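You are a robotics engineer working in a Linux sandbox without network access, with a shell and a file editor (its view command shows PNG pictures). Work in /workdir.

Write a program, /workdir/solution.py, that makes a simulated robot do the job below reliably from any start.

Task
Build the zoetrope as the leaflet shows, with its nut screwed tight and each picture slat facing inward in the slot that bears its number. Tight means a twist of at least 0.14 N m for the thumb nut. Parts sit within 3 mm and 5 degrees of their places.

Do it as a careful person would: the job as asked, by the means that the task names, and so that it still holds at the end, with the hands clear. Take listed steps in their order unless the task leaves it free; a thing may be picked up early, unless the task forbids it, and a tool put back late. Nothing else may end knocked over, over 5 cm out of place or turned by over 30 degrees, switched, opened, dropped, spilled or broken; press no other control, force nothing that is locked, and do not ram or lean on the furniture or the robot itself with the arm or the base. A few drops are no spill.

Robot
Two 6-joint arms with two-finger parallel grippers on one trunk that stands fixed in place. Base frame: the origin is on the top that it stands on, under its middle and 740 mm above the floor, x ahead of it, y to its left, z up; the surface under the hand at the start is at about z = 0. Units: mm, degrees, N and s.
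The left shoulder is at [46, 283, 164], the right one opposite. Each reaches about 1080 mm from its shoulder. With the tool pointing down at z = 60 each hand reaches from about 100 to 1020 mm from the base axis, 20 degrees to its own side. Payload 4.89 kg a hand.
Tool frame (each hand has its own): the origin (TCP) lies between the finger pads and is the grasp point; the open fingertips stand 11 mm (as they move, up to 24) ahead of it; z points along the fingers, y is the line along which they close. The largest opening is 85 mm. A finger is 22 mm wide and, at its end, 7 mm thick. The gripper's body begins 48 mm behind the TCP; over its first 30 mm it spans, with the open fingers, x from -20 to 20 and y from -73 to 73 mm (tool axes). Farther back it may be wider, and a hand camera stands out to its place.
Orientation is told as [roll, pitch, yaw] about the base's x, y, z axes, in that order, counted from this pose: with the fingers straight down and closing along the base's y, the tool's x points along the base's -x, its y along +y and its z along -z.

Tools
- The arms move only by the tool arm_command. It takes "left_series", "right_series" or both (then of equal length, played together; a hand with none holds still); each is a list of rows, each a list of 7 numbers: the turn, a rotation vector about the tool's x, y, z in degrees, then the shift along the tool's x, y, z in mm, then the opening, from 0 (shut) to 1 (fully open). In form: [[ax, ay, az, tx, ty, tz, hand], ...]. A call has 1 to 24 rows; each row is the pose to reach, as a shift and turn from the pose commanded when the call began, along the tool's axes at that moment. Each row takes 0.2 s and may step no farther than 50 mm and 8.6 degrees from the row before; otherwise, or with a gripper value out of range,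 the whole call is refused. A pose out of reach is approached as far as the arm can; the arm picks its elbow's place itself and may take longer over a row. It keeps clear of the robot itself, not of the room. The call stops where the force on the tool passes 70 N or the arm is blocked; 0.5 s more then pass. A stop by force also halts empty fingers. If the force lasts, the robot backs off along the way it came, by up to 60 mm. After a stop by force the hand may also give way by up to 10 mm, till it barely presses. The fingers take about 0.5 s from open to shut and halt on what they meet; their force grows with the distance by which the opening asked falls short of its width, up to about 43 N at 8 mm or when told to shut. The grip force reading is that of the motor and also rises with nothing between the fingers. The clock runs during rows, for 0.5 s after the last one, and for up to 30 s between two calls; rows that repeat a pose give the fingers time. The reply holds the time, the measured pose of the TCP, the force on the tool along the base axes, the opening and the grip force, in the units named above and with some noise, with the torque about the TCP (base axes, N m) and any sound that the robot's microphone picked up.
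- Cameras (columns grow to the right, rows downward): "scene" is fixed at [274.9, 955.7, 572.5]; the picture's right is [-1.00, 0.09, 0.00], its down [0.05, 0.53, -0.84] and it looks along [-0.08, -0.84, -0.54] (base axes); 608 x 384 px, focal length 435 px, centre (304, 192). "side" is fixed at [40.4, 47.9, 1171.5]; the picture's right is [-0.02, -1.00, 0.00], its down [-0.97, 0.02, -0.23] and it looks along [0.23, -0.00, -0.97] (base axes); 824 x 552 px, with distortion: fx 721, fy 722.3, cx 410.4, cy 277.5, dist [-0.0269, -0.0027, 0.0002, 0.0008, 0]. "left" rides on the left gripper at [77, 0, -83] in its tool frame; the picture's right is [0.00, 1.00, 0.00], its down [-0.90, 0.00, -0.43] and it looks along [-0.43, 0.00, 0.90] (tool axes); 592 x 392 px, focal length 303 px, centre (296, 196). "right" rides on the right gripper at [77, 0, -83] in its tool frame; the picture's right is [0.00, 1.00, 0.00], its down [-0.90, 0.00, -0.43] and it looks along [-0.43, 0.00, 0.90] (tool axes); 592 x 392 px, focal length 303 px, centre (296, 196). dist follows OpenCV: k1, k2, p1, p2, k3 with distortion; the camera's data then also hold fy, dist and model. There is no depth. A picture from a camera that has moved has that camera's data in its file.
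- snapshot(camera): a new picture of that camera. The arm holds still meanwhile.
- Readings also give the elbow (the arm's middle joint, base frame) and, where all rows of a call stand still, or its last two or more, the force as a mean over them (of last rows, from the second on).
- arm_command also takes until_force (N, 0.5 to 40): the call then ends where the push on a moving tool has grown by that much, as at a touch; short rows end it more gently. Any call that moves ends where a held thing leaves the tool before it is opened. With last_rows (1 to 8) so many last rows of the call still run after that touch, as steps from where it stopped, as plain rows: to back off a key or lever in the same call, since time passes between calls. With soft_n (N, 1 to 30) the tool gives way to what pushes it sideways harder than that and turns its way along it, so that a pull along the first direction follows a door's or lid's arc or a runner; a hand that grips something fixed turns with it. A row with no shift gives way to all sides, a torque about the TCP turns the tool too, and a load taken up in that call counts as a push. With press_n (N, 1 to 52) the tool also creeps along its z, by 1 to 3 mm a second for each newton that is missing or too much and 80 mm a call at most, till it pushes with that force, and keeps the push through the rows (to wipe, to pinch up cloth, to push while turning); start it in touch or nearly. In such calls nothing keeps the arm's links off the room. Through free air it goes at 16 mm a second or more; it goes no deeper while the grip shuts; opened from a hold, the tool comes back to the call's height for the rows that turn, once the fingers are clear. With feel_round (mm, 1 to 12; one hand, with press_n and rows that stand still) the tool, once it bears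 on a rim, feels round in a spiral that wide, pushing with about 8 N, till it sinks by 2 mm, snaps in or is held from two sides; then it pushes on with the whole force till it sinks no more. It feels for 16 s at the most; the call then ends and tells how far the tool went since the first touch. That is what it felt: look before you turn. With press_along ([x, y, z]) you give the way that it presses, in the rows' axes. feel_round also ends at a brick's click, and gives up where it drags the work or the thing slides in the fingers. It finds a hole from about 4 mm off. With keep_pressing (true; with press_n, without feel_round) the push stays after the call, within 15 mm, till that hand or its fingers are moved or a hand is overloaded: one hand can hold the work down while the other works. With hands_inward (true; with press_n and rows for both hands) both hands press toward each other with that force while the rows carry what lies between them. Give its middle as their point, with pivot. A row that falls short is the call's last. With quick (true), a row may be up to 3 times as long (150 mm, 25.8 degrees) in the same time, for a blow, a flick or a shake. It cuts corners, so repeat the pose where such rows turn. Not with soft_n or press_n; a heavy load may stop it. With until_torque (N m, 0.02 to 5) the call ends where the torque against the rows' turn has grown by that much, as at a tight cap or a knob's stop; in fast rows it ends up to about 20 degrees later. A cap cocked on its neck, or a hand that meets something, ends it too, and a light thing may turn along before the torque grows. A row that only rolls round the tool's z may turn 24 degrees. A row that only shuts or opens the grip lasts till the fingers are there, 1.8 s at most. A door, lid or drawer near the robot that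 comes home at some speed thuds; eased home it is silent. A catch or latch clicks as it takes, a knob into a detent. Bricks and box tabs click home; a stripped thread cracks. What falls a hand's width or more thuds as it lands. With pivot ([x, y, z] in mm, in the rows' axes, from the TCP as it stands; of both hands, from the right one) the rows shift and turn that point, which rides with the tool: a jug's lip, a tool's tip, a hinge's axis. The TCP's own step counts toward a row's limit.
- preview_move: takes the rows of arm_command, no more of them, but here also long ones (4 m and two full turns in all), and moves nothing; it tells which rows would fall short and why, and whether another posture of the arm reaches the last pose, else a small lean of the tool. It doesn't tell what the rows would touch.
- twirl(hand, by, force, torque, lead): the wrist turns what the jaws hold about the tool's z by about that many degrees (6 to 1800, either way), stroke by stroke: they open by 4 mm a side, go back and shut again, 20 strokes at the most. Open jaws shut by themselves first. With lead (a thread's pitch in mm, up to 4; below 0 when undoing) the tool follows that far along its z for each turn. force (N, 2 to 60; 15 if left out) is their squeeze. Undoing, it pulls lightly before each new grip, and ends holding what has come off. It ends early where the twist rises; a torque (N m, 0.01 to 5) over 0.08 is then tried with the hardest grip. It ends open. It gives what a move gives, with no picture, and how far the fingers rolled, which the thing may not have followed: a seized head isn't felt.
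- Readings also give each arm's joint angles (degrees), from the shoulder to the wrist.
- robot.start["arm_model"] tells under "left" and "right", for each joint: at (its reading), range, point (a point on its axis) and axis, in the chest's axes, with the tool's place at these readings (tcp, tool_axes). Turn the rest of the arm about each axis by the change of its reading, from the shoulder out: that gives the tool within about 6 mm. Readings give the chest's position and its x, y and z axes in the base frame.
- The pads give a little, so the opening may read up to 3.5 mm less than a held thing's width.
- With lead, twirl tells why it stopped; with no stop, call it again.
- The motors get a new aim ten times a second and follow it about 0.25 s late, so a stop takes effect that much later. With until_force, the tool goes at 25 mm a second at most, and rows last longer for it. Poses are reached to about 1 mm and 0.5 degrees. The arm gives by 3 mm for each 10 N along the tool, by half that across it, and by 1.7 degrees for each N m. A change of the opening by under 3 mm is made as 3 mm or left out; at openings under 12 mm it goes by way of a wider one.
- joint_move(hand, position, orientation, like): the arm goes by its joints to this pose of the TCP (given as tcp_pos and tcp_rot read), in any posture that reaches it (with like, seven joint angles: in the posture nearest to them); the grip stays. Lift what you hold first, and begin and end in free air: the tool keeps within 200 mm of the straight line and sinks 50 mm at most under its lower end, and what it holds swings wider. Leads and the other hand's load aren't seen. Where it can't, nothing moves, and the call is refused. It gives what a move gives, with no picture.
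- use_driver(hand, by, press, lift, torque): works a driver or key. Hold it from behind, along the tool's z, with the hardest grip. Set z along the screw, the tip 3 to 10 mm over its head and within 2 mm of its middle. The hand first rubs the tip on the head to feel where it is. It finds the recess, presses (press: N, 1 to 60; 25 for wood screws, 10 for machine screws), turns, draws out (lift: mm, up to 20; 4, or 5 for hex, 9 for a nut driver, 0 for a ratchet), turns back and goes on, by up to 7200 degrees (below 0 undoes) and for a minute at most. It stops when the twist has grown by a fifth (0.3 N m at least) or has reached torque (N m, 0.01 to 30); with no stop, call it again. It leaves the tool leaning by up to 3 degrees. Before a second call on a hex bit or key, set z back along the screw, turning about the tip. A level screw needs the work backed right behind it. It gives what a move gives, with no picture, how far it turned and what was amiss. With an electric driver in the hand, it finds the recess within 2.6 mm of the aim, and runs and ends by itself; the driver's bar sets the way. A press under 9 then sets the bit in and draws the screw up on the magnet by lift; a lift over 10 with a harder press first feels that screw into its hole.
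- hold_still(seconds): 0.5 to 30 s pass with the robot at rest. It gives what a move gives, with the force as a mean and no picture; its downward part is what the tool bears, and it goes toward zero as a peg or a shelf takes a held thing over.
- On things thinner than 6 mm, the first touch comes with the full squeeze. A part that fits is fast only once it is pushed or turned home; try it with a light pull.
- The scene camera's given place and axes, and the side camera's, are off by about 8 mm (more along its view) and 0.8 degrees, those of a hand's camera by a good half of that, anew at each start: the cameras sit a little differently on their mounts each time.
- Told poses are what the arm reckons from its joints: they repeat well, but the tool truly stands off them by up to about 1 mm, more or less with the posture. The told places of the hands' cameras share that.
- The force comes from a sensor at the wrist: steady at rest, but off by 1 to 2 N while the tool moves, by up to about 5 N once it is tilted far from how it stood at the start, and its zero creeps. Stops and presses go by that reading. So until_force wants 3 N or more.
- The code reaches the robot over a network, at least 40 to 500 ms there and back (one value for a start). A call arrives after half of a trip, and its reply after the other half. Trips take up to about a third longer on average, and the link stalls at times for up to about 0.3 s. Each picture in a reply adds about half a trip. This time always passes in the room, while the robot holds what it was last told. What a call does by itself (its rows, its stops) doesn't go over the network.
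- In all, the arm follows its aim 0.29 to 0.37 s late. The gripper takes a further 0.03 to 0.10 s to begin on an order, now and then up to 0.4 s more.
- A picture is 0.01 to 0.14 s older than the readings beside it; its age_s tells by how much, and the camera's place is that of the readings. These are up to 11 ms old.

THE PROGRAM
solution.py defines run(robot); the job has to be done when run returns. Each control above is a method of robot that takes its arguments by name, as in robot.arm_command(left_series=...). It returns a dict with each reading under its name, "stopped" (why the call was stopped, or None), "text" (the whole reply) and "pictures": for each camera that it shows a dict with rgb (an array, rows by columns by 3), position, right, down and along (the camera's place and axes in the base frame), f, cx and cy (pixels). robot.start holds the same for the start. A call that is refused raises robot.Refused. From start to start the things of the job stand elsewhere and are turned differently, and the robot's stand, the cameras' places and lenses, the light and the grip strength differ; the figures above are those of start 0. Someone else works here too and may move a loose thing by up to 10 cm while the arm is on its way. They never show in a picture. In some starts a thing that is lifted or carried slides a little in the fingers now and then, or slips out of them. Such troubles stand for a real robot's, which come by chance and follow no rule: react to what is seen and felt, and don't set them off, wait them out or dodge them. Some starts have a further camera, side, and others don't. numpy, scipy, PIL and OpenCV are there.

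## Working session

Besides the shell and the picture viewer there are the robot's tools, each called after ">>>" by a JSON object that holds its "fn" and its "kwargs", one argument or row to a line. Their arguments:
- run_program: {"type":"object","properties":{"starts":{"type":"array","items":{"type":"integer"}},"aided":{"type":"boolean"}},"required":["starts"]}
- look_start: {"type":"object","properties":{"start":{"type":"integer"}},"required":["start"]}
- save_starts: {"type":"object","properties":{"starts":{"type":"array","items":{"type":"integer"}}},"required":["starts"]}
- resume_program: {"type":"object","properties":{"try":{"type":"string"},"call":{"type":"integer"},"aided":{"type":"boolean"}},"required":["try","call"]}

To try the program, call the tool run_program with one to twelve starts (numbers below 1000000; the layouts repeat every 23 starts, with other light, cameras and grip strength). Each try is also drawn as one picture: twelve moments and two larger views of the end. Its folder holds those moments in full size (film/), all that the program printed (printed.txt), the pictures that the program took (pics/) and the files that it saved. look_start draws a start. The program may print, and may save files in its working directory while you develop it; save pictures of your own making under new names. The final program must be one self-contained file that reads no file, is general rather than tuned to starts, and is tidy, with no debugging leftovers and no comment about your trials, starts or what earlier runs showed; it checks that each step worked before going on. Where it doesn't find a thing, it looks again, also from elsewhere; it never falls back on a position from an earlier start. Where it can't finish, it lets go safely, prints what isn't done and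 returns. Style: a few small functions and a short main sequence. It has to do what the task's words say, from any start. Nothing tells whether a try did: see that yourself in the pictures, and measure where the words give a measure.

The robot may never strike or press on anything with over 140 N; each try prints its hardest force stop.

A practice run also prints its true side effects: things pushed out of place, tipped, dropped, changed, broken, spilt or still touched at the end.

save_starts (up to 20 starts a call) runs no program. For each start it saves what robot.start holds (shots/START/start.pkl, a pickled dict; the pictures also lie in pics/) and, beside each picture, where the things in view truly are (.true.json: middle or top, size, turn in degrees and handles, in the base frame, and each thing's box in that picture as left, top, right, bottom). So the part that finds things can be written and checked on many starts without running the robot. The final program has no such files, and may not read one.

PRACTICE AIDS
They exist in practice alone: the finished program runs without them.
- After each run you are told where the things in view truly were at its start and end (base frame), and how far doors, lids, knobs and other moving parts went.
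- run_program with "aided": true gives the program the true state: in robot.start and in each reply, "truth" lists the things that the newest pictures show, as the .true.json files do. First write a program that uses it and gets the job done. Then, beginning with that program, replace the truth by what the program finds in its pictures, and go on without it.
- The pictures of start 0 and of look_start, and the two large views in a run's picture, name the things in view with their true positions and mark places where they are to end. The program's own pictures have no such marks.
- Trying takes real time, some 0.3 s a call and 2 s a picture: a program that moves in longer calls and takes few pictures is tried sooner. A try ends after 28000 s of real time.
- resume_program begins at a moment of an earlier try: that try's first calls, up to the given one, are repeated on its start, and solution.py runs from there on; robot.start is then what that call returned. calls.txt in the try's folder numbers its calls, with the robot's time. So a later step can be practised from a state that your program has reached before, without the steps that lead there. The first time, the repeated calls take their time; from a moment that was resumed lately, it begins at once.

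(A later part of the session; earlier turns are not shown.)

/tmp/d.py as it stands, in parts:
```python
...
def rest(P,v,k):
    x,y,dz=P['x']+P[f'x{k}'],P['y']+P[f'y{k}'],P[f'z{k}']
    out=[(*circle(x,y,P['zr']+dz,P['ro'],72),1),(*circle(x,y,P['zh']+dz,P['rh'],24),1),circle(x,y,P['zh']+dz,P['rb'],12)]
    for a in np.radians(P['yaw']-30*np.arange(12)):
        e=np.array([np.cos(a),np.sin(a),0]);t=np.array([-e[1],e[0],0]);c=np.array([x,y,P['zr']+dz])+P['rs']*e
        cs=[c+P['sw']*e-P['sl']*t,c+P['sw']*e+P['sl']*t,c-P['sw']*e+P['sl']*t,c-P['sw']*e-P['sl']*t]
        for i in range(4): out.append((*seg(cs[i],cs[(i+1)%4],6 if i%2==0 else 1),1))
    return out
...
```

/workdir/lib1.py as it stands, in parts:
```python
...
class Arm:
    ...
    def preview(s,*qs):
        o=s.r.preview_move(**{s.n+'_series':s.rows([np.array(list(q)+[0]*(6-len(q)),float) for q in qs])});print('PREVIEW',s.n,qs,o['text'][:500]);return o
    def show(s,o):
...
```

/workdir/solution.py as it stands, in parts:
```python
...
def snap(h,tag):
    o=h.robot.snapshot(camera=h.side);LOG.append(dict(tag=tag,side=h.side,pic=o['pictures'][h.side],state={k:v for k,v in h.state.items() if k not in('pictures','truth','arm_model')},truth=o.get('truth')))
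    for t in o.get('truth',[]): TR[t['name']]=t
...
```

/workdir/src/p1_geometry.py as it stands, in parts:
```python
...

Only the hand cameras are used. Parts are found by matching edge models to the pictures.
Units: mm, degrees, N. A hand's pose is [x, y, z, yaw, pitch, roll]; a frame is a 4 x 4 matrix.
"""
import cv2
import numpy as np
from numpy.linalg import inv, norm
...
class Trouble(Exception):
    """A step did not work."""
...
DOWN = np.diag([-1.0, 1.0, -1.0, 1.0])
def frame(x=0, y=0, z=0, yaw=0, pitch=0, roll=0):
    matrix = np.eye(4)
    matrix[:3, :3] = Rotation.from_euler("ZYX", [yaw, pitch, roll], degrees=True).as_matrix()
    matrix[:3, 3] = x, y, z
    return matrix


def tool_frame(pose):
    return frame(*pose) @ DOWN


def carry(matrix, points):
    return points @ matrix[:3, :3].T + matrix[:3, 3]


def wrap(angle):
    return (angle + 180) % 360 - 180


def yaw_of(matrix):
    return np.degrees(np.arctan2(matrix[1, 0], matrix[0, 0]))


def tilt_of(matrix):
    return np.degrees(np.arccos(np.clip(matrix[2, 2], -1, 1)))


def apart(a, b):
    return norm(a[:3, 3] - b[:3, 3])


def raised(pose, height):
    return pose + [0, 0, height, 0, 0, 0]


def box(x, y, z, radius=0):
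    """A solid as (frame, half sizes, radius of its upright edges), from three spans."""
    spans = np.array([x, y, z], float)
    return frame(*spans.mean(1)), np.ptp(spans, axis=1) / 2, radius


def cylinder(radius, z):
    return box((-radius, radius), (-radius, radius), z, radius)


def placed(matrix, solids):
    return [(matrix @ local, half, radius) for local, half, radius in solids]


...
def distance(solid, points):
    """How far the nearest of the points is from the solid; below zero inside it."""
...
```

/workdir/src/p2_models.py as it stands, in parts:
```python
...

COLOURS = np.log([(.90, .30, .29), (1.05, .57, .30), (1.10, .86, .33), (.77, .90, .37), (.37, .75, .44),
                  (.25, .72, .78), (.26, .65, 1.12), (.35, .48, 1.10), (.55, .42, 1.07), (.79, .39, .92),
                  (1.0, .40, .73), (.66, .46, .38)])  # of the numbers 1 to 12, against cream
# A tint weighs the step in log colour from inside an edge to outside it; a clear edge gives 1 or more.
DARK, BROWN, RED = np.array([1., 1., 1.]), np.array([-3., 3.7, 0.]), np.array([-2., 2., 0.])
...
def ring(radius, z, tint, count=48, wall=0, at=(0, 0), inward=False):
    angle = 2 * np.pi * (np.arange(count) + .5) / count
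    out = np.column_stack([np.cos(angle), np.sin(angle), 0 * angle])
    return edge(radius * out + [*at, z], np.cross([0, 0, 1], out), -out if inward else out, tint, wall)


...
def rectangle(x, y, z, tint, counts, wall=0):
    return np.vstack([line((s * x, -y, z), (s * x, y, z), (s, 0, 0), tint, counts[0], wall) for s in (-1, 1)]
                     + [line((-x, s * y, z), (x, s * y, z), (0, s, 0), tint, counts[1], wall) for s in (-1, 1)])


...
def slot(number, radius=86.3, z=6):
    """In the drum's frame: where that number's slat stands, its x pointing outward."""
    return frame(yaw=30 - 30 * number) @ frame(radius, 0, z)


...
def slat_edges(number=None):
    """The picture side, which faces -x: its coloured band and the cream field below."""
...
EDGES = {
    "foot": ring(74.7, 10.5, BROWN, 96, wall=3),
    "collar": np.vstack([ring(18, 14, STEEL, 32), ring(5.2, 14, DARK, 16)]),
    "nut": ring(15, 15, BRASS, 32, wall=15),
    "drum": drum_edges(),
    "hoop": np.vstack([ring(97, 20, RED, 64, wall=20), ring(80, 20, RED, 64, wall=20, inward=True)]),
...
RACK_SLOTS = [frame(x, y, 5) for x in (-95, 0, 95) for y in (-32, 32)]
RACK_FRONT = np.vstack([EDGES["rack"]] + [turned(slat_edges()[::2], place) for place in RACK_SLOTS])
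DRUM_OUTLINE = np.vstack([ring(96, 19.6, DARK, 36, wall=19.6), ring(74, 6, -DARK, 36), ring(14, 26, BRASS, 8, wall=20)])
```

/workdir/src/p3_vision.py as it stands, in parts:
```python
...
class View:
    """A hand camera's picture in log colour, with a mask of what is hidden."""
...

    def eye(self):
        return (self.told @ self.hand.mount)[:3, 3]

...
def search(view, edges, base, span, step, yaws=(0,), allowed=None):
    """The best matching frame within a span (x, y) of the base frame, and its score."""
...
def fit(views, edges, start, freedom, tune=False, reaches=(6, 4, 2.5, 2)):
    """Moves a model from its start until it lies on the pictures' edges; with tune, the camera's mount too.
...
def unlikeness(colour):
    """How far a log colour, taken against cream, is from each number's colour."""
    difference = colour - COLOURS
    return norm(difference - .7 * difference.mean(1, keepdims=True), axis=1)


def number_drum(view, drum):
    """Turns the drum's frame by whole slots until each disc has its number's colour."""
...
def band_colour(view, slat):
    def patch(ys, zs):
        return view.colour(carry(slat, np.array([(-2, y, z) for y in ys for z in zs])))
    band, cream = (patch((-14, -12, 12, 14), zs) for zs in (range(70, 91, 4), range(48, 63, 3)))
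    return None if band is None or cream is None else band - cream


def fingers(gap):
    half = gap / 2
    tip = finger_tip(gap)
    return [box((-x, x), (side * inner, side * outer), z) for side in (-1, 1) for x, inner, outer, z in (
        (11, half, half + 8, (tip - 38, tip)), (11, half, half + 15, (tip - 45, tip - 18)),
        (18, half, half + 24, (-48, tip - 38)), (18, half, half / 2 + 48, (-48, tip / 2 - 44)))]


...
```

```bash
cd /workdir && python3 - <<'E'
s=open('src/p2_models.py').read()
a=s.index('COLOURS =');b=s.index('# A tint')
s=s[:a]+'''COLOURS = np.log([(.93, .33, .33), (.97, .53, .27), (1.04, .81, .26), (.75, .86, .34), (.36, .72, .42),
                  (.26, .74, .82), (.24, .56, .90), (.34, .47, 1.08), (.54, .41, 1.04), (.75, .36, .85),
                  (.94, .39, .67), (.64, .45, .37)])  # of the numbers 1 to 12, against cream
'''+s[b:]
s+='''# ---------------------------------------------------------------- what takes up room

def points_of(*edges):
    return np.vstack(edges)[:, :3]


def rings(*circles, at=(0, 0)):
    return points_of(*(ring(radius, z, DARK, int(radius * .7) + 4, at=at) for radius, z in circles))


def grid(*axes):
    return np.array(np.meshgrid(*axes), float).reshape(3, -1).T


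SURFACE = {
    "foot": rings((75, 11), (60, 20), (42, 30), (24, 38), (24, 50), *((5, z) for z in range(58, 101, 7))),
    "collar": rings((18, 14), (18, 5)),
    "nut": rings((15, 16), (15, 5), (4, 19)),
    "drum": rings((96, 20), (96, 10), (96, 0), (78, 20), (14, 26)),
    "hoop": rings((97, 20), (97, 0), (80, 20), (80, 0)),
    "rack": np.vstack([points_of(rectangle(109, 57.5, 20, DARK, (14, 28))),
                       grid(np.linspace(-109, 109, 13), np.linspace(-57.5, 57.5, 7), [20])]),
    "slat": np.vstack([grid([-2, 2], range(-18, 19, 6), [0, 95]), grid([-2, 2], [-18, 18], range(7, 95, 8))]),
}
SOLID = {
    "foot": [cylinder(75, (0, 20)), cylinder(24, (0, 50)), cylinder(5, (0, 100))],
    "collar": [cylinder(18, (0, 14))], "nut": [cylinder(15, (0, 19))],
    "drum": [cylinder(96, (0, 20))], "hoop": [cylinder(97, (0, 20))],
    "rack": [box((-109, 109), (-57.5, 57.5), (0, 20))], "slat": [box((-2, 2), (-18, 18), (0, 95))],
}
FIXTURES = np.vstack([
    grid(range(-45, 76, 10), range(-35, 36, 10), range(5, 116, 22)),  # the camera mast's clamp
    rings((50, 10), (50, 30), *((30, z) for z in range(130, 500, 20))),  # the mast
    *(rings(*((78, z) for z in range(10, 250, 25)), at=(60, y)) for y in (-420, 420)),  # the arms' bases
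    grid([450], range(-350, 431, 20), range(0, 261, 20)) @ [[1, 0, 0], [0, 1, 0], [.6, 0, 1]],  # the leaflet's side
])
HAND_BODY = [box((-20, 20), (-73, 73), (-78, -48)), cylinder(44, (-140, -78)), cylinder(58, (-300, -140)),
             box((-65, -30), (-25, 25), (-125, -80)), box((30, 94), (-16, 16), (-104, -70))]
SHOULDER = cylinder(80, (0, 210))


def kind_of(name):
    """Slats go by their numbers, other things by their names."""
    return "slat" if isinstance(name, int) else name.split()[-1]


'''
open('src/p2_models.py','w').write(s)
E
cat > src/p4_hand.py <<'E'
# ---------------------------------------------------------------- moving

def waypoints(start, poses, step, turn):
    """Poses along straight lines, no more than step (mm) and turn (degrees) apart."""
    path = []
    for pose in poses:
        change = pose - start
        count = int(max(1, np.ceil(norm(change[:3]) / step), np.ceil(np.abs(change[3:]).sum() / turn)))
        path += [start + change * (k + 1) / count for k in range(count)]
        start = pose
    return path


class Hand:
    """One arm with its gripper and camera. Both hands share the newest readings."""

    def __init__(self, robot, side, readings):
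        self.robot, self.side, self.readings = robot, side, readings
        self.sign = 1 if side == "left" else -1
        self.base = np.array([60, 420 * self.sign, 164])
        self.rest = np.array([520, 350, 380, 0, 0, 0] if side == "left" else [450, -300, 380, 0, 0, 0], float)
        self.mount = np.eye(4)  # how the camera sits off its told place
        self.camera_bias = readings["pictures"][side]["position"] - (self.tool() @ CAMERA)[:3, 3]
        self.gap = 85  # the opening asked for
        self.load = self.grip = None  # what it holds, and that thing's frame in the tool's

    def read(self, name):
        return self.readings[f"{self.side}_{name}"]

    def pose(self):
        """The measured pose; its yaw counts whole turns as the last joint does."""
        roll, pitch, yaw = self.read("tcp_rot")
        joints = self.read("joint angles")
        turned_to = self.sign * (joints[6] - joints[0])
        return np.array([*self.read("tcp_pos"), turned_to + wrap(yaw - turned_to), pitch, roll])

    def tool(self):
        return tool_frame(self.pose())

    def heading(self, tool):
        """Where the arm points, seen from above, with the tool in that frame."""
        x, y, _ = carry(tool, np.array([0, 0, -242])) - self.base
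        return np.degrees(np.arctan2(y, x) + self.sign * np.arcsin(127 / max(np.hypot(x, y), 127)))

    def pose_for(self, tool):
        """The pose of a tool frame, with the yaw that the last joint can take."""
        yaw, pitch, roll = Rotation.from_matrix((tool @ DOWN)[:3, :3]).as_euler("ZYX", degrees=True)
        heading = self.heading(tool)
        return np.array([*tool[:3, 3], heading + wrap(yaw - heading), pitch, roll])

    def twist(self, pose):
        return abs(pose[3] - self.heading(tool_frame(pose)))

    def solids(self, pose, gap):
        tool = tool_frame(pose)
        shoulder = frame(*self.base, self.heading(tool) - 90 * self.sign, 90)
        return placed(tool, fingers(gap) + HAND_BODY), placed(shoulder, [SHOULDER])

    def rows(self, origin, path):
        steps = [inv(tool_frame(origin)) @ tool_frame(pose) for pose in path]
        return {f"{self.side}_series": [[*Rotation.from_matrix(step[:3, :3]).as_rotvec(degrees=True).tolist(),
                                         *step[:3, 3].tolist(), self.gap / 85] for step in steps]}

    def call(self, control, **arguments):
        reply = getattr(self.robot, control)(**arguments)
        self.readings.update(reply)
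        return reply["stopped"]

    def reaches(self, poses):
        rows = self.rows(self.pose(), waypoints(self.pose(), poses, 400, 80))
        return "every row is in reach" in self.robot.preview_move(**rows)["text"]

    def move(self, *poses):
        """Through free air; anything else is trouble."""
        origin = self.pose()
        path = waypoints(origin, poses, 45, 8.4)
        for first in range(0, len(path), 24):
            stopped = self.call("arm_command", **self.rows(origin, path[first:first + 24]))
            origin = path[first:first + 24][-1]
            self.check_load()
            if stopped:
                raise Trouble(f"the {self.side} arm stopped: {stopped}")
        if np.abs(self.pose() - poses[-1]).max() > 5:
            raise Trouble(f"the {self.side} arm fell short of its aim")

    def feel(self, pose, force):
        """Slowly toward a pose; True if it touched something on the way."""
        stopped = self.call("arm_command", **self.rows(self.pose(), waypoints(self.pose(), [pose], 10, 4)), until_force=force)
        note("feel", self.side, self.pose() - pose, self.read("ft_force"), stopped)
        self.check_load()
        return bool(stopped)

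    def set_gap(self, gap):
        self.gap = gap
        self.call("arm_command", **self.rows(self.pose(), [self.pose()] * 3))

    def release(self, gap):
        self.load = self.grip = None
        self.set_gap(gap)

    def holds(self, name):
        return abs(self.read("finger_gap") - GRIPS[kind_of(name)].width) < 2.5

    def check_load(self):
        if self.load and not self.holds(self.load):
            name, self.load = self.load, None
            raise Trouble(f"the {kind_of(name)} slipped out of the fingers")


E
cat > src/p5_bench.py <<'E'
# ---------------------------------------------------------------- the bench: where things are, and how to get there

Grip = namedtuple("Grip", "width opening")  # the fingers' gap when they hold it, and when they pass it
GRIPS = {"collar": Grip(35, 52), "nut": Grip(29.5, 44), "drum": Grip(27.5, 48), "hoop": Grip(16.5, 40),
         "slat": Grip(4, 20), "foot": Grip(47.5, 66)}
ROUGH = dict(EDGES, foot=EDGES["foot"][::3], drum=DRUM_OUTLINE, hoop=EDGES["hoop"][::2])
LOOKOUTS = {"left": [(420, 300, 380, 0, 25), (330, 90, 330, 0, 25), (360, 330, 350, -70, 20), (300, 60, 300, -150, 10)],
            "right": [(420, -170, 380, 0, 25), (330, 50, 330, 0, 25), (360, -280, 350, 70, 20), (300, 0, 300, 150, 10)]}


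class Bench:
    def __init__(self, robot):
        self.robot = robot
        readings = dict(robot.start)
        self.hands = self.left, self.right = [Hand(robot, side, readings) for side in ("left", "right")]
        self.things = {}  # name: frame, of all that is not in a hand
        self.seated = []  # the slats in the drum

    def put(self, name, matrix):
        self.things[name] = matrix
        if name == "drum":
            self.things.update({number: matrix @ slot(number) for number in self.seated})

    def solids(self, names):
        return [solid for name in names for solid in placed(self.things[name], SOLID[kind_of(name)])]

    def clearance(self, hand, poses, gap, load=None, grip=None, ignore=()):
        """The least room that the hand, its load and the arm's shoulder have at these poses."""
        things = np.vstack([[9999, 0, 0]] + [carry(matrix, SURFACE[kind_of(name)]) for name, matrix in self.things.items()
                                             if name != load and name not in ignore])
        everything = np.vstack([things, FIXTURES])
        least = np.inf
        for pose in poses:
            body, shoulder = hand.solids(pose, gap)
            body += placed(tool_frame(pose) @ grip, SOLID[kind_of(load)]) if load and grip is not None else []
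            near = np.vstack([[9999, 0, 0], everything[norm(everything - pose[:3], axis=1) < 260]])
            least = min(least, distance(shoulder[0], things), *(distance(solid, near) for solid in body))
        return least

    def route(self, hand, target):
        """Up, across and down: the lowest way with room to spare."""
        start, best = hand.pose(), None
        gap = hand.read("finger_gap") if hand.load else max(hand.gap, hand.read("finger_gap"))
        for lift in range(0, 300, 25):
            height = max(start[2], target[2]) + lift
            ends = [raised(pose, height - pose[2]) for pose in (start, target)]
            room = self.clearance(hand, [ends[0]] + waypoints(ends[0], ends[1:], 20, 15), gap, hand.load, hand.grip)
            if best is None or room > best[0] + 3:
                best = room, ends
            if room > 15 or height > 330:
                break
        if best[0] < 3:
            raise Trouble(f"there is no clear way for the {hand.side} hand")
        return [end for end, pose in zip(best[1], (start, target)) if end[2] > pose[2] + 1] + [target]

    def park(self, hand):
        if norm(hand.pose()[:3] - hand.rest[:3]) > 10:
            hand.move(*self.route(hand, np.r_[hand.rest[:3], hand.pose()[3:] if hand.load else hand.rest[3:]]))

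    def make_way(self, hand):
        self.park(self.right if hand is self.left else self.left)

    def travel(self, hand, target):
        self.make_way(hand)
        hand.move(*self.route(hand, np.array(target, float)))

    def choose(self, options, room, what):
        """The cheapest of (cost, hand, poses, ...) that has room and is in reach; tight ones count as dearer."""
        queue = [(option[0], k, None, option) for k, option in enumerate(options)
                 if all(option[1].twist(pose) < 166 for pose in option[2])]
        heapq.heapify(queue)
        while queue:
            cost, k, space, option = heapq.heappop(queue)
            hand, poses = option[1:3]
            if space is None:
                space = room(*option[1:])
                if space > 2:
                    heapq.heappush(queue, (cost + 3 * max(0, 12 - space), k, space, option))
                continue
            self.make_way(hand)
            if hand.reaches([raised(poses[0], 100), *poses]):
                note("chose", what, hand.side, poses[0], "cost", cost, "room", space)
                return option[1:]
            note("unreachable", hand.side, poses)
        raise Trouble(f"there is no way to {what}")

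    def look(self, hand, past=None):
        """A picture; all slats but the one looked for count as in the way."""
        picture = self.robot.snapshot(camera=hand.side)["pictures"][hand.side]
        return View(hand, picture, self.solids(n for n in self.things if kind_of(n) == "slat" and kind_of(past or "") != "slat"))

    def look_from(self, hand, poses, past=None):
        """A picture from the first of these poses that will do."""
        options = [(5 * k, hand, [hand.pose_for(tool_frame(pose))]) for k, pose in enumerate(poses)]
        _, (pose,) = self.choose(options, lambda hand, poses: self.clearance(hand, poses, hand.gap), "get a view")
        self.travel(hand, pose)
        return self.look(hand, past)

    def measure(self, view, name, span=40):
        """Updates a thing's frame from a picture, if it shows near where it was; tells whether it did."""
        kind, found = kind_of(name), self.things[name]
        if kind == "slat":
            found, support = fit([view], slat_edges(name), found, [5, 5, 0, 0, 0, 0])
        else:
            found = search(view, ROUGH[kind], found, (span, span), 3)[1]
            found = search(view, ROUGH[kind], found, (3, 3), 1)[1]
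            if kind == "drum":
                found = number_drum(view, search(view, EDGES[kind], found, (2, 2), 2, range(-14, 16, 2))[1])
            freedom = ON_TABLE if kind in ("drum", "rack") else ON_TABLE * [1, 1, 1, 0, 1, 1]
            found, support = fit([view], EDGES[kind], found, freedom)
        note("measure", name, view.hand.side, found, "support", support, "moved", apart(found, self.things[name]))
        if support > .4:
            self.put(name, found)
        return support > .4

    def spot(self, view, name):
        """Looks for a thing all over the table in one picture; tells whether it is there."""
        kind = kind_of(name)
        taken = [(matrix, SOLID[kind_of(other)][0]) for other, matrix in self.things.items()
                 if other != name and kind_of(other) in ("drum", "rack", "foot")]

        def allowed(points):
            free = (points[:, 0] < 520) & (np.abs(points[:, 1]) < 680)
            for matrix, (_, half, radius) in taken:
                local = np.abs(carry(inv(matrix), points)[:, :2])
                free &= norm(local, axis=1) > radius if radius else (local > half[:2]).any(1)
            return free & (np.sign(points[:, 1] - 85) == view.hand.sign if kind == "rack" else True)

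        step = {"collar": 3, "nut": 4, "rack": 6}.get(kind, 5)
        score, found = search(view, ROUGH[kind], frame(290, view.eye()[1]), (250, 420), step,
                              range(-20, 21, 5) if kind == "rack" else (0,), allowed)
        note("spot", name, view.hand.side, found, score)
        if score > {"collar": .72, "nut": .8}.get(kind, .6):
            self.put(name, found)
            return True
        return False

    def find(self, name, hands):
        """Looks for a thing from one lookout after another."""
        self.things.pop(name, None)
        for poses in zip(*(LOOKOUTS[hand.side] for hand in hands)):
            for hand, pose in zip(hands, poses):
                if self.spot(self.look_from(hand, [np.r_[pose, 0]]), name):
                    return
        raise Trouble(f"the {name} is nowhere to be seen")

    def nearest_hands(self, name):
        """The free hands, the one on the thing's side first."""
        side = self.things[name][1, 3] - 40 if name in self.things else 0
        return sorted((hand for hand in self.hands if not hand.load), key=lambda hand: -hand.sign * side)

    def inspect(self, hand, name, viewpoints):
        """Measures a thing from close by, searching for it if it is no longer there; returns the picture."""
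        for _ in range(3):
            before = self.things[name]
            view = self.look_from(hand, viewpoints(before), name)
            if not self.measure(view, name):
                self.find(name, self.nearest_hands(name))
            elif apart(before, self.things[name]) < 15:
                return view
        raise Trouble(f"the {name} can't be made out")


E
cat > src/p6_job.py <<'E'
# ---------------------------------------------------------------- getting to know the cameras and the parts

SPINDLE_TIP, COLLAR_SEAT, DRUM_SEAT, NUT_START, SLOT_DEPTH, HOOP_SEAT = 100, 50, 64, 98, 14, 157


def above(height, yaw, aside=0):
    """Viewpoints over a thing: about that yaw first, then others."""
    return lambda thing: [np.r_[carry(frame(*thing[:2, 3], height, yaw + turn), np.array([0, aside, 0])), yaw + turn, 0, 0]
                          for turn in (0, 25, -25, 60, -60, 120, -120)]


def calibrate(bench, hand, name, height):
    """Finds how the hand's camera sits, by seeing one thing from all round and from two heights."""
    for _ in range(3):
        middle = hand.heading(bench.things[name] @ frame(z=height) @ DOWN)
        views, places = [], []
        for turn, lift, aside in ((-110, 0, 0), (0, 0, 0), (110, 0, 0), (55, 130, -110), (-55, 130, 110)):
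            views.append(bench.inspect(hand, name, above(height + lift, middle + turn, aside)))
            places.append(bench.things[name])
        start = places[1].copy()
        start[:3, 3] = np.mean([place[:3, 3] for place in places[:3]], 0)
        found, support = fit(views, EDGES[name], start, ON_TABLE * [1, 1, 1, name == "drum", 1, 1], True, (16, 12, 7, 4, 2.5, 2))
        each = [fit([view], EDGES[name], found, [5, 5, 0, 0, 0, 0])[0] for view in views]
        note("calibrate", hand.side, name, found, hand.mount, support, [apart(place, found) for place in each])
        if support > .6 and max(apart(place, found) for place in each) < 1.5:
            return bench.put(name, found)
    raise Trouble(f"the {hand.side} camera's views of the {name} don't agree")


def read_rack(bench, hand):
    """The frame and band colour of each slat in the hand's rack."""
    name = f"{hand.side} rack"
    rack, yaw = bench.things[name], yaw_of(bench.things[name])
    views = [bench.look_from(hand, [np.r_[carry(rack, np.array([x, -hand.sign * y, 165])), yaw, 0, 0] for y in (25, 50, 0)], 1)
             for x in (-95, 5)]
    rack = search(views[0], RACK_FRONT, rack, (30, 10), 2, (-3, -1.5, 0, 1.5, 3))[1]
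    rack, support = fit(views, RACK_FRONT, rack, ON_TABLE)
    slats = [rack @ place for place in RACK_SLOTS]
    colours = [band_colour(views[k > 3], slat) for k, slat in enumerate(slats)]
    note("rack", rack, support)
    if support < .3 or any(colour is None for colour in colours):
        raise Trouble(f"the slats in the {name} can't be read")
    bench.put(name, rack)
    return list(zip(slats, colours))


def survey(bench):
    bench.things.clear()
    for hand in bench.hands:
        hand.move(np.r_[hand.pose()[:2], 380, hand.pose()[3:]])
    for hand, names in ((bench.right, ("right rack", "hoop")), (bench.left, ("left rack", "drum", "foot", "collar", "nut"))):
        view = bench.look_from(hand, [np.r_[LOOKOUTS[hand.side][0], 0]])
        for name in names:
            if not bench.spot(view, name):
                bench.find(name, [hand] if "rack" in name else bench.hands)
        bench.things.update({n: bench.things[names[0]] @ place for n, place in enumerate(RACK_SLOTS, 4 - 3 * hand.sign)})
    slats = []
    for hand in bench.hands:
        calibrate(bench, hand, "foot", 150)
        slats += read_rack(bench, hand)
    costs = np.array([unlikeness(colour) for _, colour in slats])
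    for k, index in zip(*linear_sum_assignment(costs)):
        if costs[k, index] > .6:
            raise Trouble("a slat's colour fits no number")
        bench.put(int(index) + 1, slats[k][0])


# ---------------------------------------------------------------- picking up

def grasps(name):
    """(cost, the tool's frame in the thing's) for the ways to take hold of it."""
    def tool(z, pitch=0, back=0):
        return frame(z=z, pitch=pitch) @ frame(z=back) @ DOWN

    kind, turns = kind_of(name), range(0, 360, 15)
    if kind == "slat":
        return [(abs(pitch), frame(yaw=yaw) @ frame(z=72) @ tool(0, pitch, 15)) for yaw in (90, -90) for pitch in (0, 10, 20, -10, 30)]
    if kind == "drum":
        return [(abs(pitch - 30) / 2, frame(yaw=yaw) @ frame(pitch / 6) @ tool(z, pitch))
                for yaw in turns for pitch, z in ((15, 33), (25, 33), (35, 33), (45, 32))]
    if kind == "hoop":
        return [(0, frame(yaw=yaw) @ frame(88.5, yaw=side) @ tool(25.5)) for yaw in turns for side in (90, -90)]
    leans = {"collar": ((0, 24.5), (15, 26.5), (-15, 26.5)), "nut": ((0, 24.5),), "foot": ((0, 60),)}[kind]
    return [(2 * abs(pitch), frame(yaw=yaw) @ frame(pitch / 4) @ tool(z, pitch)) for yaw in turns for pitch, z in leans]


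def plan_grasp(bench, name, hands, target=None):
    """The hand and the grasp for a thing; with a target, one that also serves to put it there."""
    thing, opening = bench.things[name], GRIPS[kind_of(name)].opening
    options = []
    for rank, hand in enumerate(hands):
        for cost, grasp in grasps(name):
            poses = [hand.pose_for(place @ grasp) for place in (thing, target) if place is not None]
            options.append((cost + 40 * rank + hand.twist(poses[0]) / 15, hand, poses, grasp))

    def room(hand, poses, grasp):
        return bench.clearance(hand, [raised(pose, lift) for pose in poses for lift in (0, 15, 35, 60, 100)], opening, name)

    hand, _, grasp = bench.choose(options, room, f"take the {kind_of(name)}")
    return hand, grasp


def viewpoints(hand, name, grasp):
    """From where to measure a thing that is about to be taken."""
    if kind_of(name) == "slat":
        return lambda slat: [hand.pose_for(slat @ frame(x, y, z) @ DOWN)
                             for x, z in ((-10, 145), (5, 160), (20, 190)) for y in (0, -35, 35, -70, 70)]
    return lambda thing: [raised(hand.pose_for(thing @ grasp), lift) for lift in (90, 120, 160, 200)]


def take(bench, name, hands=None, target=None):
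    """Picks a thing up and returns the hand that holds it."""
    kind = kind_of(name)
    if name not in bench.things:
        bench.find(name, bench.nearest_hands(name))
    for _ in range(3):
        planned = bench.things[name]
        hand, grasp = plan_grasp(bench, name, hands or bench.nearest_hands(name), target)
        hand.gap = GRIPS[kind].opening
        bench.inspect(hand, name, viewpoints(hand, name, grasp))
        if apart(planned, bench.things[name]) < 8 and abs(wrap(yaw_of(planned) - yaw_of(bench.things[name]))) < 5:
            break
    else:
        raise Trouble(f"the {kind} doesn't stay in its place")
    pose = hand.pose_for(bench.things[name] @ grasp)
    bench.travel(hand, raised(pose, 50))
    hand.move(raised(pose, 38 if kind == "slat" else 26))
    if hand.feel(pose, 8) and hand.pose()[2] > pose[2] + 3:
        raise Trouble(f"the fingers met something on their way to the {kind}")
    before = hand.tool()
    hand.set_gap(0)
    note("closed", name, hand.read("finger_gap"), hand.read("grasp_force"), inv(hand.tool()) @ before)
    if not hand.holds(name):
        raise Trouble(f"the fingers missed the {kind}")
    # The fingers centre the thing along their line; across it, it lies as it was found.
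    hand.load, hand.grip = name, inv(grasp)
    hand.grip[[0, 2], 3] = (inv(hand.tool()) @ bench.things.pop(name))[[0, 2], 3]
    return hand


def check_grip(hand, view):
    """Measures anew how a round part lies in the fingers."""
    view.hidden = view.fingers
    kind = kind_of(hand.load)
    freedom = [5, 5, 5, 5 * (kind == "drum"), 5, 5] if kind in ("drum", "hoop") else [5, 5, 0, 0, 0, 0]
    found, support = fit([view], EDGES[kind], view.tool @ hand.grip, freedom, reaches=(10, 6, 4, 2.5, 2))
    note("grip", hand.load, hand.grip, "seen", inv(view.tool) @ found, support,
         "free", inv(view.tool) @ fit([view], EDGES[kind], found, [5, 5, 5, 0, 5, 5])[0])
    if support > .4:
        hand.grip = inv(view.tool) @ found


# ---------------------------------------------------------------- putting in place

def bring(bench, hand, target, lift):
    """Carries a round part to a height over its place, turned as suits the arm; returns that turn."""
    turns = [frame(yaw=yaw) for yaw in range(0, 360, 15)]
    options = [(abs(pose[3] - hand.pose()[3]) / 10 + hand.twist(pose) / 20, hand, [pose], turn)
               for turn in turns for pose in [hand.pose_for(target @ turn @ inv(hand.grip))]]
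    _, (pose,), turn = bench.choose(
        options, lambda hand, poses, _: bench.clearance(hand, [poses[0], raised(poses[0], lift)], GRIPS[hand.load].opening,
                                                        ignore=("foot", "collar", "drum", *bench.seated)),
        f"put the {hand.load} on")
    bench.travel(hand, raised(pose, lift))
    return turn


def lower(hand, target, rim, probes, force=5):
    """Lowers the load to its place; where it stands on the rim, that far up, tries beside it."""
    for x, y in probes:
        pose = hand.pose_for(target @ frame(x, y) @ inv(hand.grip))
        hand.move(raised(pose, max(rim + 3, hand.pose()[2] - pose[2] - 5)))
        hand.feel(raised(pose, -4), force)
        short = hand.pose()[2] - pose[2]
        if 3 < short < rim - 4:
            hand.feel(raised(hand.pose(), -short - 4), 3 * force)
            short = hand.pose()[2] - pose[2]
        note("lower", hand.load, (x, y), "short", short)
        if abs(short) < 3:
            return
        hand.move(raised(hand.pose(), max(0, rim - short) + 4))
    raise Trouble(f"the {kind_of(hand.load)} won't go into its place")


def let_go(bench, hand, lift=45):
    name = hand.load
    bench.put(name, hand.tool() @ hand.grip)
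    hand.release(GRIPS[kind_of(name)].opening)
    hand.move(raised(hand.pose(), lift))


def on_spindle(bench, height):
    return frame(*bench.things["foot"][:2, 3], height)


ROUND_PROBES = [(0, 0)] + [(r * np.cos(a), r * np.sin(a)) for r, n in ((1.6, 6), (3.2, 10)) for a in np.arange(n) * 2 * np.pi / n]


def mount_collar(bench):
    hand = take(bench, "collar", [bench.left, bench.right])
    turn = bring(bench, hand, on_spindle(bench, COLLAR_SEAT), 65)
    view = bench.look(hand)
    if not bench.measure(view, "foot"):
        raise Trouble("the foot is not where it was")
    check_grip(hand, view)
    lower(hand, on_spindle(bench, COLLAR_SEAT) @ turn, SPINDLE_TIP - COLLAR_SEAT, ROUND_PROBES)
    let_go(bench, hand, 70)


def mount_drum(bench):
    bench.inspect(bench.left, "foot", above(150, bench.left.pose()[3]))
    hand = take(bench, "drum", [bench.left])
    turn = bring(bench, hand, on_spindle(bench, DRUM_SEAT), 55)
    check_grip(hand, bench.look(hand))
    lower(hand, on_spindle(bench, DRUM_SEAT) @ turn, SPINDLE_TIP - DRUM_SEAT, ROUND_PROBES)
    let_go(bench, hand, 70)
    bench.put("drum", on_spindle(bench, DRUM_SEAT) @ frame(yaw=yaw_of(bench.things["drum"])))


def tune_cameras(bench):
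    for hand in bench.hands:
        calibrate(bench, hand, "drum", 180)


def mount_nut(bench):
    hand = bench.right if bench.right.load else take(bench, "nut", [bench.right, bench.left])
    turn = bring(bench, hand, frame(*bench.things["drum"][:2, 3], NUT_START), 25)
    view = bench.look(hand)
    if not bench.measure(view, "drum", 9):
        raise Trouble("the drum is not where it was")
    check_grip(hand, view)
    lower(hand, frame(*bench.things["drum"][:2, 3], NUT_START) @ turn, 2, ROUND_PROBES, 4)
    hand.load = None
    for _ in range(5):
        stopped = hand.call("twirl", hand=hand.side, by=720, lead=1.25, force=20, torque=.2)
        note("twirl", hand.pose(), stopped)
        if stopped:
            break
    bench.put("nut", frame(*bench.things["drum"][:2, 3], 91))
    hand.release(44)
    hand.move(raised(hand.pose(), 50))


SLOT_PROBES = [(0, 0), (1.5, 0), (-1.5, 0), (0, 2), (0, -2), (1.5, 2), (-1.5, 2), (1.5, -2), (-1.5, -2)]


def set_slat(bench, number):
    hand = take(bench, number, target=bench.things["drum"] @ slot(number))
    hand.move(raised(hand.pose(), 35))
    bench.travel(hand, raised(hand.pose_for(bench.things["drum"] @ slot(number) @ inv(hand.grip)), SLOT_DEPTH + 22))
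    view = bench.look(hand)
    if not bench.measure(view, "drum", 9):
        raise Trouble("the drum is not where it was")
    drum = fit([view], EDGES["drum"], bench.things["drum"], [5, 5, 5, 5, 3, 3])[0]
    note("drum6", drum, "slot shift", inv(bench.things["drum"] @ slot(number, z=20)) @ drum @ slot(number, z=20))
    lower(hand, bench.things["drum"] @ slot(number), SLOT_DEPTH, SLOT_PROBES)
    bench.seated.append(number)
    let_go(bench, hand)


def mount_hoop(bench):
    hand = take(bench, "hoop")
    turn = bring(bench, hand, frame(*bench.things["drum"][:2, 3], HOOP_SEAT), 35)
    view = bench.look(hand)
    bench.measure(view, "drum", 9)
    check_grip(hand, view)
    pose = hand.pose_for(frame(*bench.things["drum"][:2, 3], HOOP_SEAT) @ turn @ inv(hand.grip))
    hand.move(raised(pose, 20))
    hand.feel(raised(pose, -15), 5)
    note("hoop", hand.tool() @ hand.grip)
    let_go(bench, hand)
    view = bench.look_from(hand, above(300, hand.pose()[3])(bench.things["drum"]), 1)
    note("hoop seen", *fit([view], EDGES["hoop"], bench.things["hoop"], [5, 5, 5, 0, 5, 5]), bench.things["drum"])


E
cat > src/p7_main.py <<'E'
def run(robot):
    bench = Bench(robot)
    steps = [("finding the parts", survey), ("the collar", mount_collar), ("the drum", mount_drum), ("cameras", tune_cameras), ("the nut", mount_nut)]
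    steps += [(f"slat {n}", partial(set_slat, number=n)) for n in (10, 11, 12, 1, 2, 3, 4, 5, 6, 7, 8, 9)]
    steps += [("the hoop", mount_hoop)]
    for k, (what, step) in enumerate(steps):
        note("STEP", what)
        try:
            step(bench)
        except (Trouble, robot.Refused) as trouble:
            print(f"Stopped because {trouble}. Not done: {', '.join(what for what, _ in steps[k:])}.")
            break
    for hand in bench.hands:
        bench.park(hand)
E
cat > src/debug.py <<'E'


# ---- development only
import pickle, traceback, time
LOGF = None; PICS = []; CLOCK = [0]; TRUTH = {}; STATES = {}
def _fmt(a):
    if isinstance(a, np.ndarray) and a.shape == (4, 4):
        return "<" + _fmt(np.r_[a[:3, 3], Rotation.from_matrix(a[:3, :3]).as_euler("ZYX", degrees=True)]) + ">"
    if isinstance(a, (np.ndarray, list, tuple)): return "[" + " ".join(_fmt(x) for x in a) + "]"
    if isinstance(a, (float, np.floating)): return f"{a:.2f}" if abs(a) < 10 else f"{a:.1f}"
    return str(a)
def note(*a):
    LOGF.write(f"{CLOCK[0]:.0f} #{CLOCK[1]} " + " ".join(_fmt(x) for x in a) + "\n"); LOGF.flush()
class Spy:
    def __init__(s, robot):
        s.robot = robot; s.start = robot.start; s.Refused = robot.Refused; s.state = dict(robot.start)
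    def __getattr__(s, name):
        def call(**kw):
            o = getattr(s.robot, name)(**kw)
            if name != "preview_move": CLOCK[1] += 1
            if "t" in o: CLOCK[0] = o["t"]
            if name == "snapshot":
                PICS.append(dict(call=CLOCK[1], side=kw["camera"], pic=o["pictures"][kw["camera"]], truth=o.get("truth"), tag="",
                                 state={k: v for k, v in s.state.items() if k not in ("pictures", "truth", "arm_model")},
                                 things=dict(BENCH[0].things), seated=list(BENCH[0].seated), hands={h.side: (h.mount.copy(), h.load, None if h.grip is None else h.grip.copy(), h.camera_bias) for h in BENCH[0].hands}))
                for h in BENCH[0].hands:
                    if h.load and o.get("truth"):
                        est = h.tool() @ h.grip; k = kind_of(h.load); mid = carry(est, np.array([0, 0, {"slat": 47.5, "drum": 13, "collar": 7, "hoop": 10, "nut": 9, "foot": 50}[k]]))
                        ts = [t for t in o["truth"] if k in t["name"].split()]
                        if ts:
                            t = min(ts, key=lambda t: norm(t["centre"] - mid)); d = h.tool()[:3, :3].T @ (t["centre"] - mid)
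                            note("truth-in-hand" + ("!!" if norm(d) > 2.5 or abs(t["tilt"] - tilt_of(est)) > 1.6 else ""), h.load, d, "tilt", t["tilt"], tilt_of(est))
            elif name != "preview_move":
                s.state.update(o)
                extra = [l for l in o["text"].split("\n") if l and not l.startswith(("left", "right", "chest", "t:")) and not (l.startswith("stopped") and "touch" in l)]
                if extra and not ("until_force" in kw and len(extra) == 1 and o["stopped"]): note("reply", name, extra)
            elif "every row" not in o["text"]: note("preview", o["text"][:200].replace("\n", " "))
            return o
        return call
BENCH = []
_init = Bench.__init__
def _spy_init(self, robot):
    _init(self, robot); BENCH[:] = [self]
Bench.__init__ = _spy_init
_run = run
def run(robot):
    global LOGF
    LOGF = open("log.txt", "w"); CLOCK[:] = [0, 0]; t = time.process_time()
    try: _run(Spy(robot))
    except Exception: print(traceback.format_exc()[-900:])
    finally:
        note("END cpu", time.process_time() - t)
        for p in PICS: p["pic"] = dict(p["pic"], rgb=cv2.imencode(".png", p["pic"]["rgb"])[1])
        pickle.dump(PICS, open("pics.pkl", "wb"))
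E
python3 - <<'E'
s=open('/workdir/src/p1_geometry.py').read()
s=s.replace('import cv2\n','import heapq\nfrom collections import namedtuple\nfrom functools import partial\n\nimport cv2\n')
open('/workdir/src/p1_geometry.py','w').write(s)
E
cat > build.py <<'E'
import sys,glob,ast
src=''.join(open(f).read() for f in sorted(glob.glob('/workdir/src/p[0-9]_*.py')))
if 'final' in sys.argv:
    drop=set()
    for n in ast.walk(ast.parse(src)):
        if isinstance(n,ast.Expr) and isinstance(n.value,ast.Call) and getattr(n.value.func,'id','')=='note': drop|=set(range(n.lineno,n.end_lineno+1))
    src=''.join(l for i,l in enumerate(src.splitlines(True),1) if i not in drop)
else:
    src+=open('/workdir/src/debug.py').read()
    for f in sys.argv[1:]: src+=open(f).read()
compile(src,'solution.py','exec');open('/workdir/solution.py','w').write(src);print(len(src.splitlines()),'lines')
E
python3 build.py; python3 -c "import solution"
```

```text
992 lines
```

>>> {"fn": "run_program", "kwargs": {
  "starts": [0,2],
  "aided": true
}}

```text
start 0: the program ran to its end; ended at 13 s after 10 calls; force stops 0; side effects: none; picture: runs/012_start0/film.png
truly, at the start (base frame, mm): zoetrope foot middle [294.0, 30.0, 50.0], turned -105.0 degrees; steel collar middle [145.0, 112.0, 7.0], turned -75.0 degrees; slotted drum middle [313.0, 429.0, 13.0], turned -96.0 degrees; picture slat middle [265.0, -96.0, 53.0], turned -90.0 degrees; picture slat middle [170.0, 216.0, 53.0], turned -90.0 degrees; picture slat middle [360.0, 216.0, 53.0], turned -90.0 degrees; picture slat middle [170.0, -96.0, 53.0], turned -90.0 degrees; picture slat middle [265.0, 216.0, 53.0], turned -90.0 degrees; picture slat middle [360.0, -96.0, 53.0], turned -90.0 degrees;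 picture slat middle [170.0, 280.0, 53.0], turned -90.0 degrees; picture slat middle [265.0, -160.0, 53.0], turned -90.0 degrees; picture slat middle [360.0, -160.0, 53.0], turned -90.0 degrees; picture slat middle [265.0, 280.0, 53.0], turned -90.0 degrees; picture slat middle [170.0, -160.0, 53.0], turned -90.0 degrees; picture slat middle [360.0, 280.0, 53.0], turned -90.0 degrees; red hoop middle [286.0, -341.0, 10.0], turned -62.0 degrees
truly, at the end (base frame, mm): zoetrope foot middle [294.0, 30.0, 50.0], turned -105.0 degrees; steel collar middle [145.0, 112.0, 7.0], turned -75.0 degrees; slotted drum middle [313.0, 429.0, 13.0], turned -96.0 degrees; picture slat middle [265.0, -96.0, 53.0], turned -90.0 degrees; picture slat middle [170.0, 216.0, 53.0], turned -90.0 degrees; picture slat middle [360.0, 216.0, 53.0], turned -90.0 degrees; picture slat middle [170.0, -96.0, 53.0], turned -90.0 degrees; picture slat middle [265.0, 216.0, 53.0], turned -90.0 degrees; picture slat middle [360.0, -96.0, 53.0], turned -90.0 degrees; picture slat middle [170.0, 280.0, 53.0], turned -90.0 degrees; picture slat middle [265.0, -160.0, 53.0], turned -90.0 degrees; picture slat middle [360.0, -160.0, 53.0], turned -90.0 degrees; picture slat middle [265.0, 280.0, 53.0], turned -90.0 degrees; picture slat middle [170.0, -160.0, 53.0], turned -90.0 degrees; picture slat middle [360.0, 280.0, 53.0], turned -90.0 degrees; red hoop middle [286.0, -341.0, 10.0], turned -62.0 degrees
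 picture, self.solids(n for n in self.things if kind_of(n) == "slat" and kind_of(past or "") != "slat"))
                               ~~~~~~~~~~~^^^^^^^^^^^^^^^^^^^^^^^^^^^^^^^^^^^^^^^^^^^^^^^^^^^^^^^^^^^^^^^^^^^^^^^^^^^^^^^^^^
  File "solution.py", line 511, in solids
    return [solid for name in names for solid in placed(self.things[name], SOLID[kind_of(name)])]
                              ^^^^^
  File "solution.py", line 576, in <genexpr>
    return View(hand, picture, self.solids(n for n in self.things if kind_of(n) == "slat" and kind_of(past or "") != "slat"))
                                                                                              ~~~~~~~^^^^^^^^^^^^
  File "solution.py", line 208, in kind_of
    return "slat" if isinstance(name, int) else name.split()[-1]
                                                ~~~~~~~~~~~~^^^^
IndexError: list index out of range

start 2: the program ran to its end; ended at 12 s after 10 calls; force stops 0; side effects: none; picture: runs/012_start2/film.png
truly, at the start (base frame, mm): zoetrope foot middle [358.0, 108.0, 50.0], turned -90.0 degrees; steel collar middle [205.0, 120.0, 7.0], turned -103.0 degrees; slotted drum middle [275.0, 488.0, 13.0], turned -104.0 degrees; picture slat middle [315.0, -46.0, 53.0], turned -90.0 degrees; picture slat middle [220.0, 266.0, 53.0], turned -90.0 degrees; picture slat middle [410.0, 266.0, 53.0], turned -90.0 degrees; picture slat middle [220.0, -46.0, 53.0], turned -90.0 degrees; picture slat middle [315.0, 266.0, 53.0], turned -90.0 degrees; picture slat middle [410.0, -46.0, 53.0], turned -90.0 degrees; picture slat middle [220.0, 330.0, 53.0], turned -90.0 degrees; picture slat middle [315.0, -110.0, 53.0], turned -90.0 degrees; picture slat middle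 [410.0, -110.0, 53.0], turned -90.0 degrees; picture slat middle [315.0, 330.0, 53.0], turned -90.0 degrees; picture slat middle [220.0, -110.0, 53.0], turned -90.0 degrees; picture slat middle [410.0, 330.0, 53.0], turned -90.0 degrees; red hoop middle [231.0, -279.0, 10.0], turned -88.0 degrees
truly, at the end (base frame, mm): zoetrope foot middle [358.0, 108.0, 50.0], turned -90.0 degrees; steel collar middle [205.0, 120.0, 7.0], turned -103.0 degrees; slotted drum middle [275.0, 488.0, 13.0], turned -104.0 degrees; picture slat middle [315.0, -46.0, 53.0], turned -90.0 degrees; picture slat middle [220.0, 266.0, 53.0], turned -90.0 degrees; picture slat middle [410.0, 266.0, 53.0], turned -90.0 degrees; picture slat middle [220.0, -46.0, 53.0], turned -90.0 degrees; picture slat middle [315.0, 266.0, 53.0], turned -90.0 degrees; picture slat middle [410.0, -46.0, 53.0], turned -90.0 degrees; picture slat middle [220.0, 330.0, 53.0], turned -90.0 degrees; picture slat middle [315.0, -110.0, 53.0], turned -90.0 degrees; picture slat middle [410.0, -110.0, 53.0], turned -90.0 degrees; picture slat middle [315.0, 330.0, 53.0], turned -90.0 degrees; picture slat middle [220.0, -110.0, 53.0], turned -90.0 degrees; picture slat middle [410.0, 330.0, 53.0], turned -90.0 degrees; red hoop middle [231.0, -279.0, 10.0], turned -88.0 degrees
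 picture, self.solids(n for n in self.things if kind_of(n) == "slat" and kind_of(past or "") != "slat"))
                               ~~~~~~~~~~~^^^^^^^^^^^^^^^^^^^^^^^^^^^^^^^^^^^^^^^^^^^^^^^^^^^^^^^^^^^^^^^^^^^^^^^^^^^^^^^^^^
  File "solution.py", line 511, in solids
    return [solid for name in names for solid in placed(self.things[name], SOLID[kind_of(name)])]
                              ^^^^^
  File "solution.py", line 576, in <genexpr>
    return View(hand, picture, self.solids(n for n in self.things if kind_of(n) == "slat" and kind_of(past or "") != "slat"))
                                                                                              ~~~~~~~^^^^^^^^^^^^
  File "solution.py", line 208, in kind_of
    return "slat" if isinstance(name, int) else name.split()[-1]
                                                ~~~~~~~~~~~~^^^^
IndexError: list index out of range
```

```bash
cd /workdir && python3 - <<'E'
s=open('src/p5_bench.py').read()
s=s.replace('''    def look(self, hand, past=None):
        """A picture; all slats but the one looked for count as in the way."""
        picture = self.robot.snapshot(camera=hand.side)["pictures"][hand.side]
        return View(hand, picture, self.solids(n for n in self.things if kind_of(n) == "slat" and kind_of(past or "") != "slat"))

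    def look_from(self, hand, poses, past=None):''','''    def look(self, hand):
        picture = self.robot.snapshot(camera=hand.side)["pictures"][hand.side]
        return View(hand, picture, self.solids(name for name in self.things if kind_of(name) == "slat"))

    def look_from(self, hand, poses):''')
s=s.replace("return self.look(hand, past)","return self.look(hand)").replace("viewpoints(before), name)","viewpoints(before))")
s=s.replace("found, support = fit([view], slat_edges(name)","found, support = fit([view.unscreened()], slat_edges(name)")
open('src/p5_bench.py','w').write(s)
s=open('src/p3_vision.py').read()
s=s.replace('''    def eye(self):''','''    def unscreened(self):
        """The same picture, for what isn't behind the slats."""
        view = copy(self)
        view.hidden = self.fingers
        return view

    def eye(self):''')
open('src/p3_vision.py','w').write(s)
s=open('src/p1_geometry.py').read()
s=s.replace("from functools","from copy import copy\nfrom functools")
open('src/p1_geometry.py','w').write(s)
s=open('src/p6_job.py').read()
s=s.replace("for y in (25, 50, 0)], 1)","for y in (25, 50, 0)]).unscreened()").replace("    view.hidden = view.fingers\n","    view = view.unscreened()\n").replace('''(bench.things["drum"]), 1)''','''(bench.things["drum"])).unscreened()''')
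open('src/p6_job.py','w').write(s)
E
python3 build.py; python3 -m pyflakes solution.py 2>/dev/null | head
```

```text
998 lines
```

>>> {"fn": "run_program", "kwargs": {
  "starts": [0],
  "aided": true
}}

```text
start 0: the program ran to its end; ended at 72 s after 39 calls; force stops 0; side effects: none; picture: runs/013_start0/film.png
truly, at the start (base frame, mm): zoetrope foot middle [294.0, 30.0, 50.0], turned -105.0 degrees; steel collar middle [145.0, 112.0, 7.0], turned -75.0 degrees; slotted drum middle [313.0, 429.0, 13.0], turned -96.0 degrees; picture slat middle [265.0, -96.0, 53.0], turned -90.0 degrees; picture slat middle [170.0, 216.0, 53.0], turned -90.0 degrees; picture slat middle [360.0, 216.0, 53.0], turned -90.0 degrees; picture slat middle [170.0, -96.0, 53.0], turned -90.0 degrees; picture slat middle [265.0, 216.0, 53.0], turned -90.0 degrees; picture slat middle [360.0, -96.0, 53.0], turned -90.0 degrees; picture slat middle [170.0, 280.0, 53.0], turned -90.0 degrees; picture slat middle [265.0, -160.0, 53.0], turned -90.0 degrees; picture slat middle [360.0, -160.0, 53.0], turned -90.0 degrees; picture slat middle [265.0, 280.0, 53.0], turned -90.0 degrees; picture slat middle [170.0, -160.0, 53.0], turned -90.0 degrees; picture slat middle [360.0, 280.0, 53.0], turned -90.0 degrees; red hoop middle [286.0, -341.0, 10.0], turned -62.0 degrees
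truly, at the end (base frame, mm): zoetrope foot middle [294.0, 30.0, 50.0], turned -105.0 degrees; steel collar middle [145.0, 112.0, 7.0], turned -75.0 degrees; slotted drum middle [313.0, 429.0, 13.0], turned -96.0 degrees; picture slat middle [265.0, -96.0, 53.0], turned -90.0 degrees; picture slat middle [170.0, 216.0, 53.0], turned -90.0 degrees; picture slat middle [360.0, 216.0, 53.0], turned -90.0 degrees; picture slat middle [170.0, -96.0, 53.0], turned -90.0 degrees; picture slat middle [265.0, 216.0, 53.0], turned -90.0 degrees; picture slat middle [360.0, -96.0, 53.0], turned -90.0 degrees; picture slat middle [170.0, 280.0, 53.0], turned -90.0 degrees; picture slat middle [265.0, -160.0, 53.0], turned -90.0 degrees; picture slat middle [360.0, -160.0, 53.0], turned -90.0 degrees; picture slat middle [265.0, 280.0, 53.0], turned -90.0 degrees; picture slat middle [170.0, -160.0, 53.0], turned -90.0 degrees; picture slat middle [360.0, 280.0, 53.0], turned -90.0 degrees; red hoop middle [286.0, -341.0, 10.0], turned -62.0 degrees
Stopped because the foot can't be made out. Not done: finding the parts, the collar, the drum, cameras, the nut, slat 10, slat 11, slat 12, slat 1, slat 2, slat 3, slat 4, slat 5, slat 6, slat 7, slat 8, slat 9, the hoop.
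```

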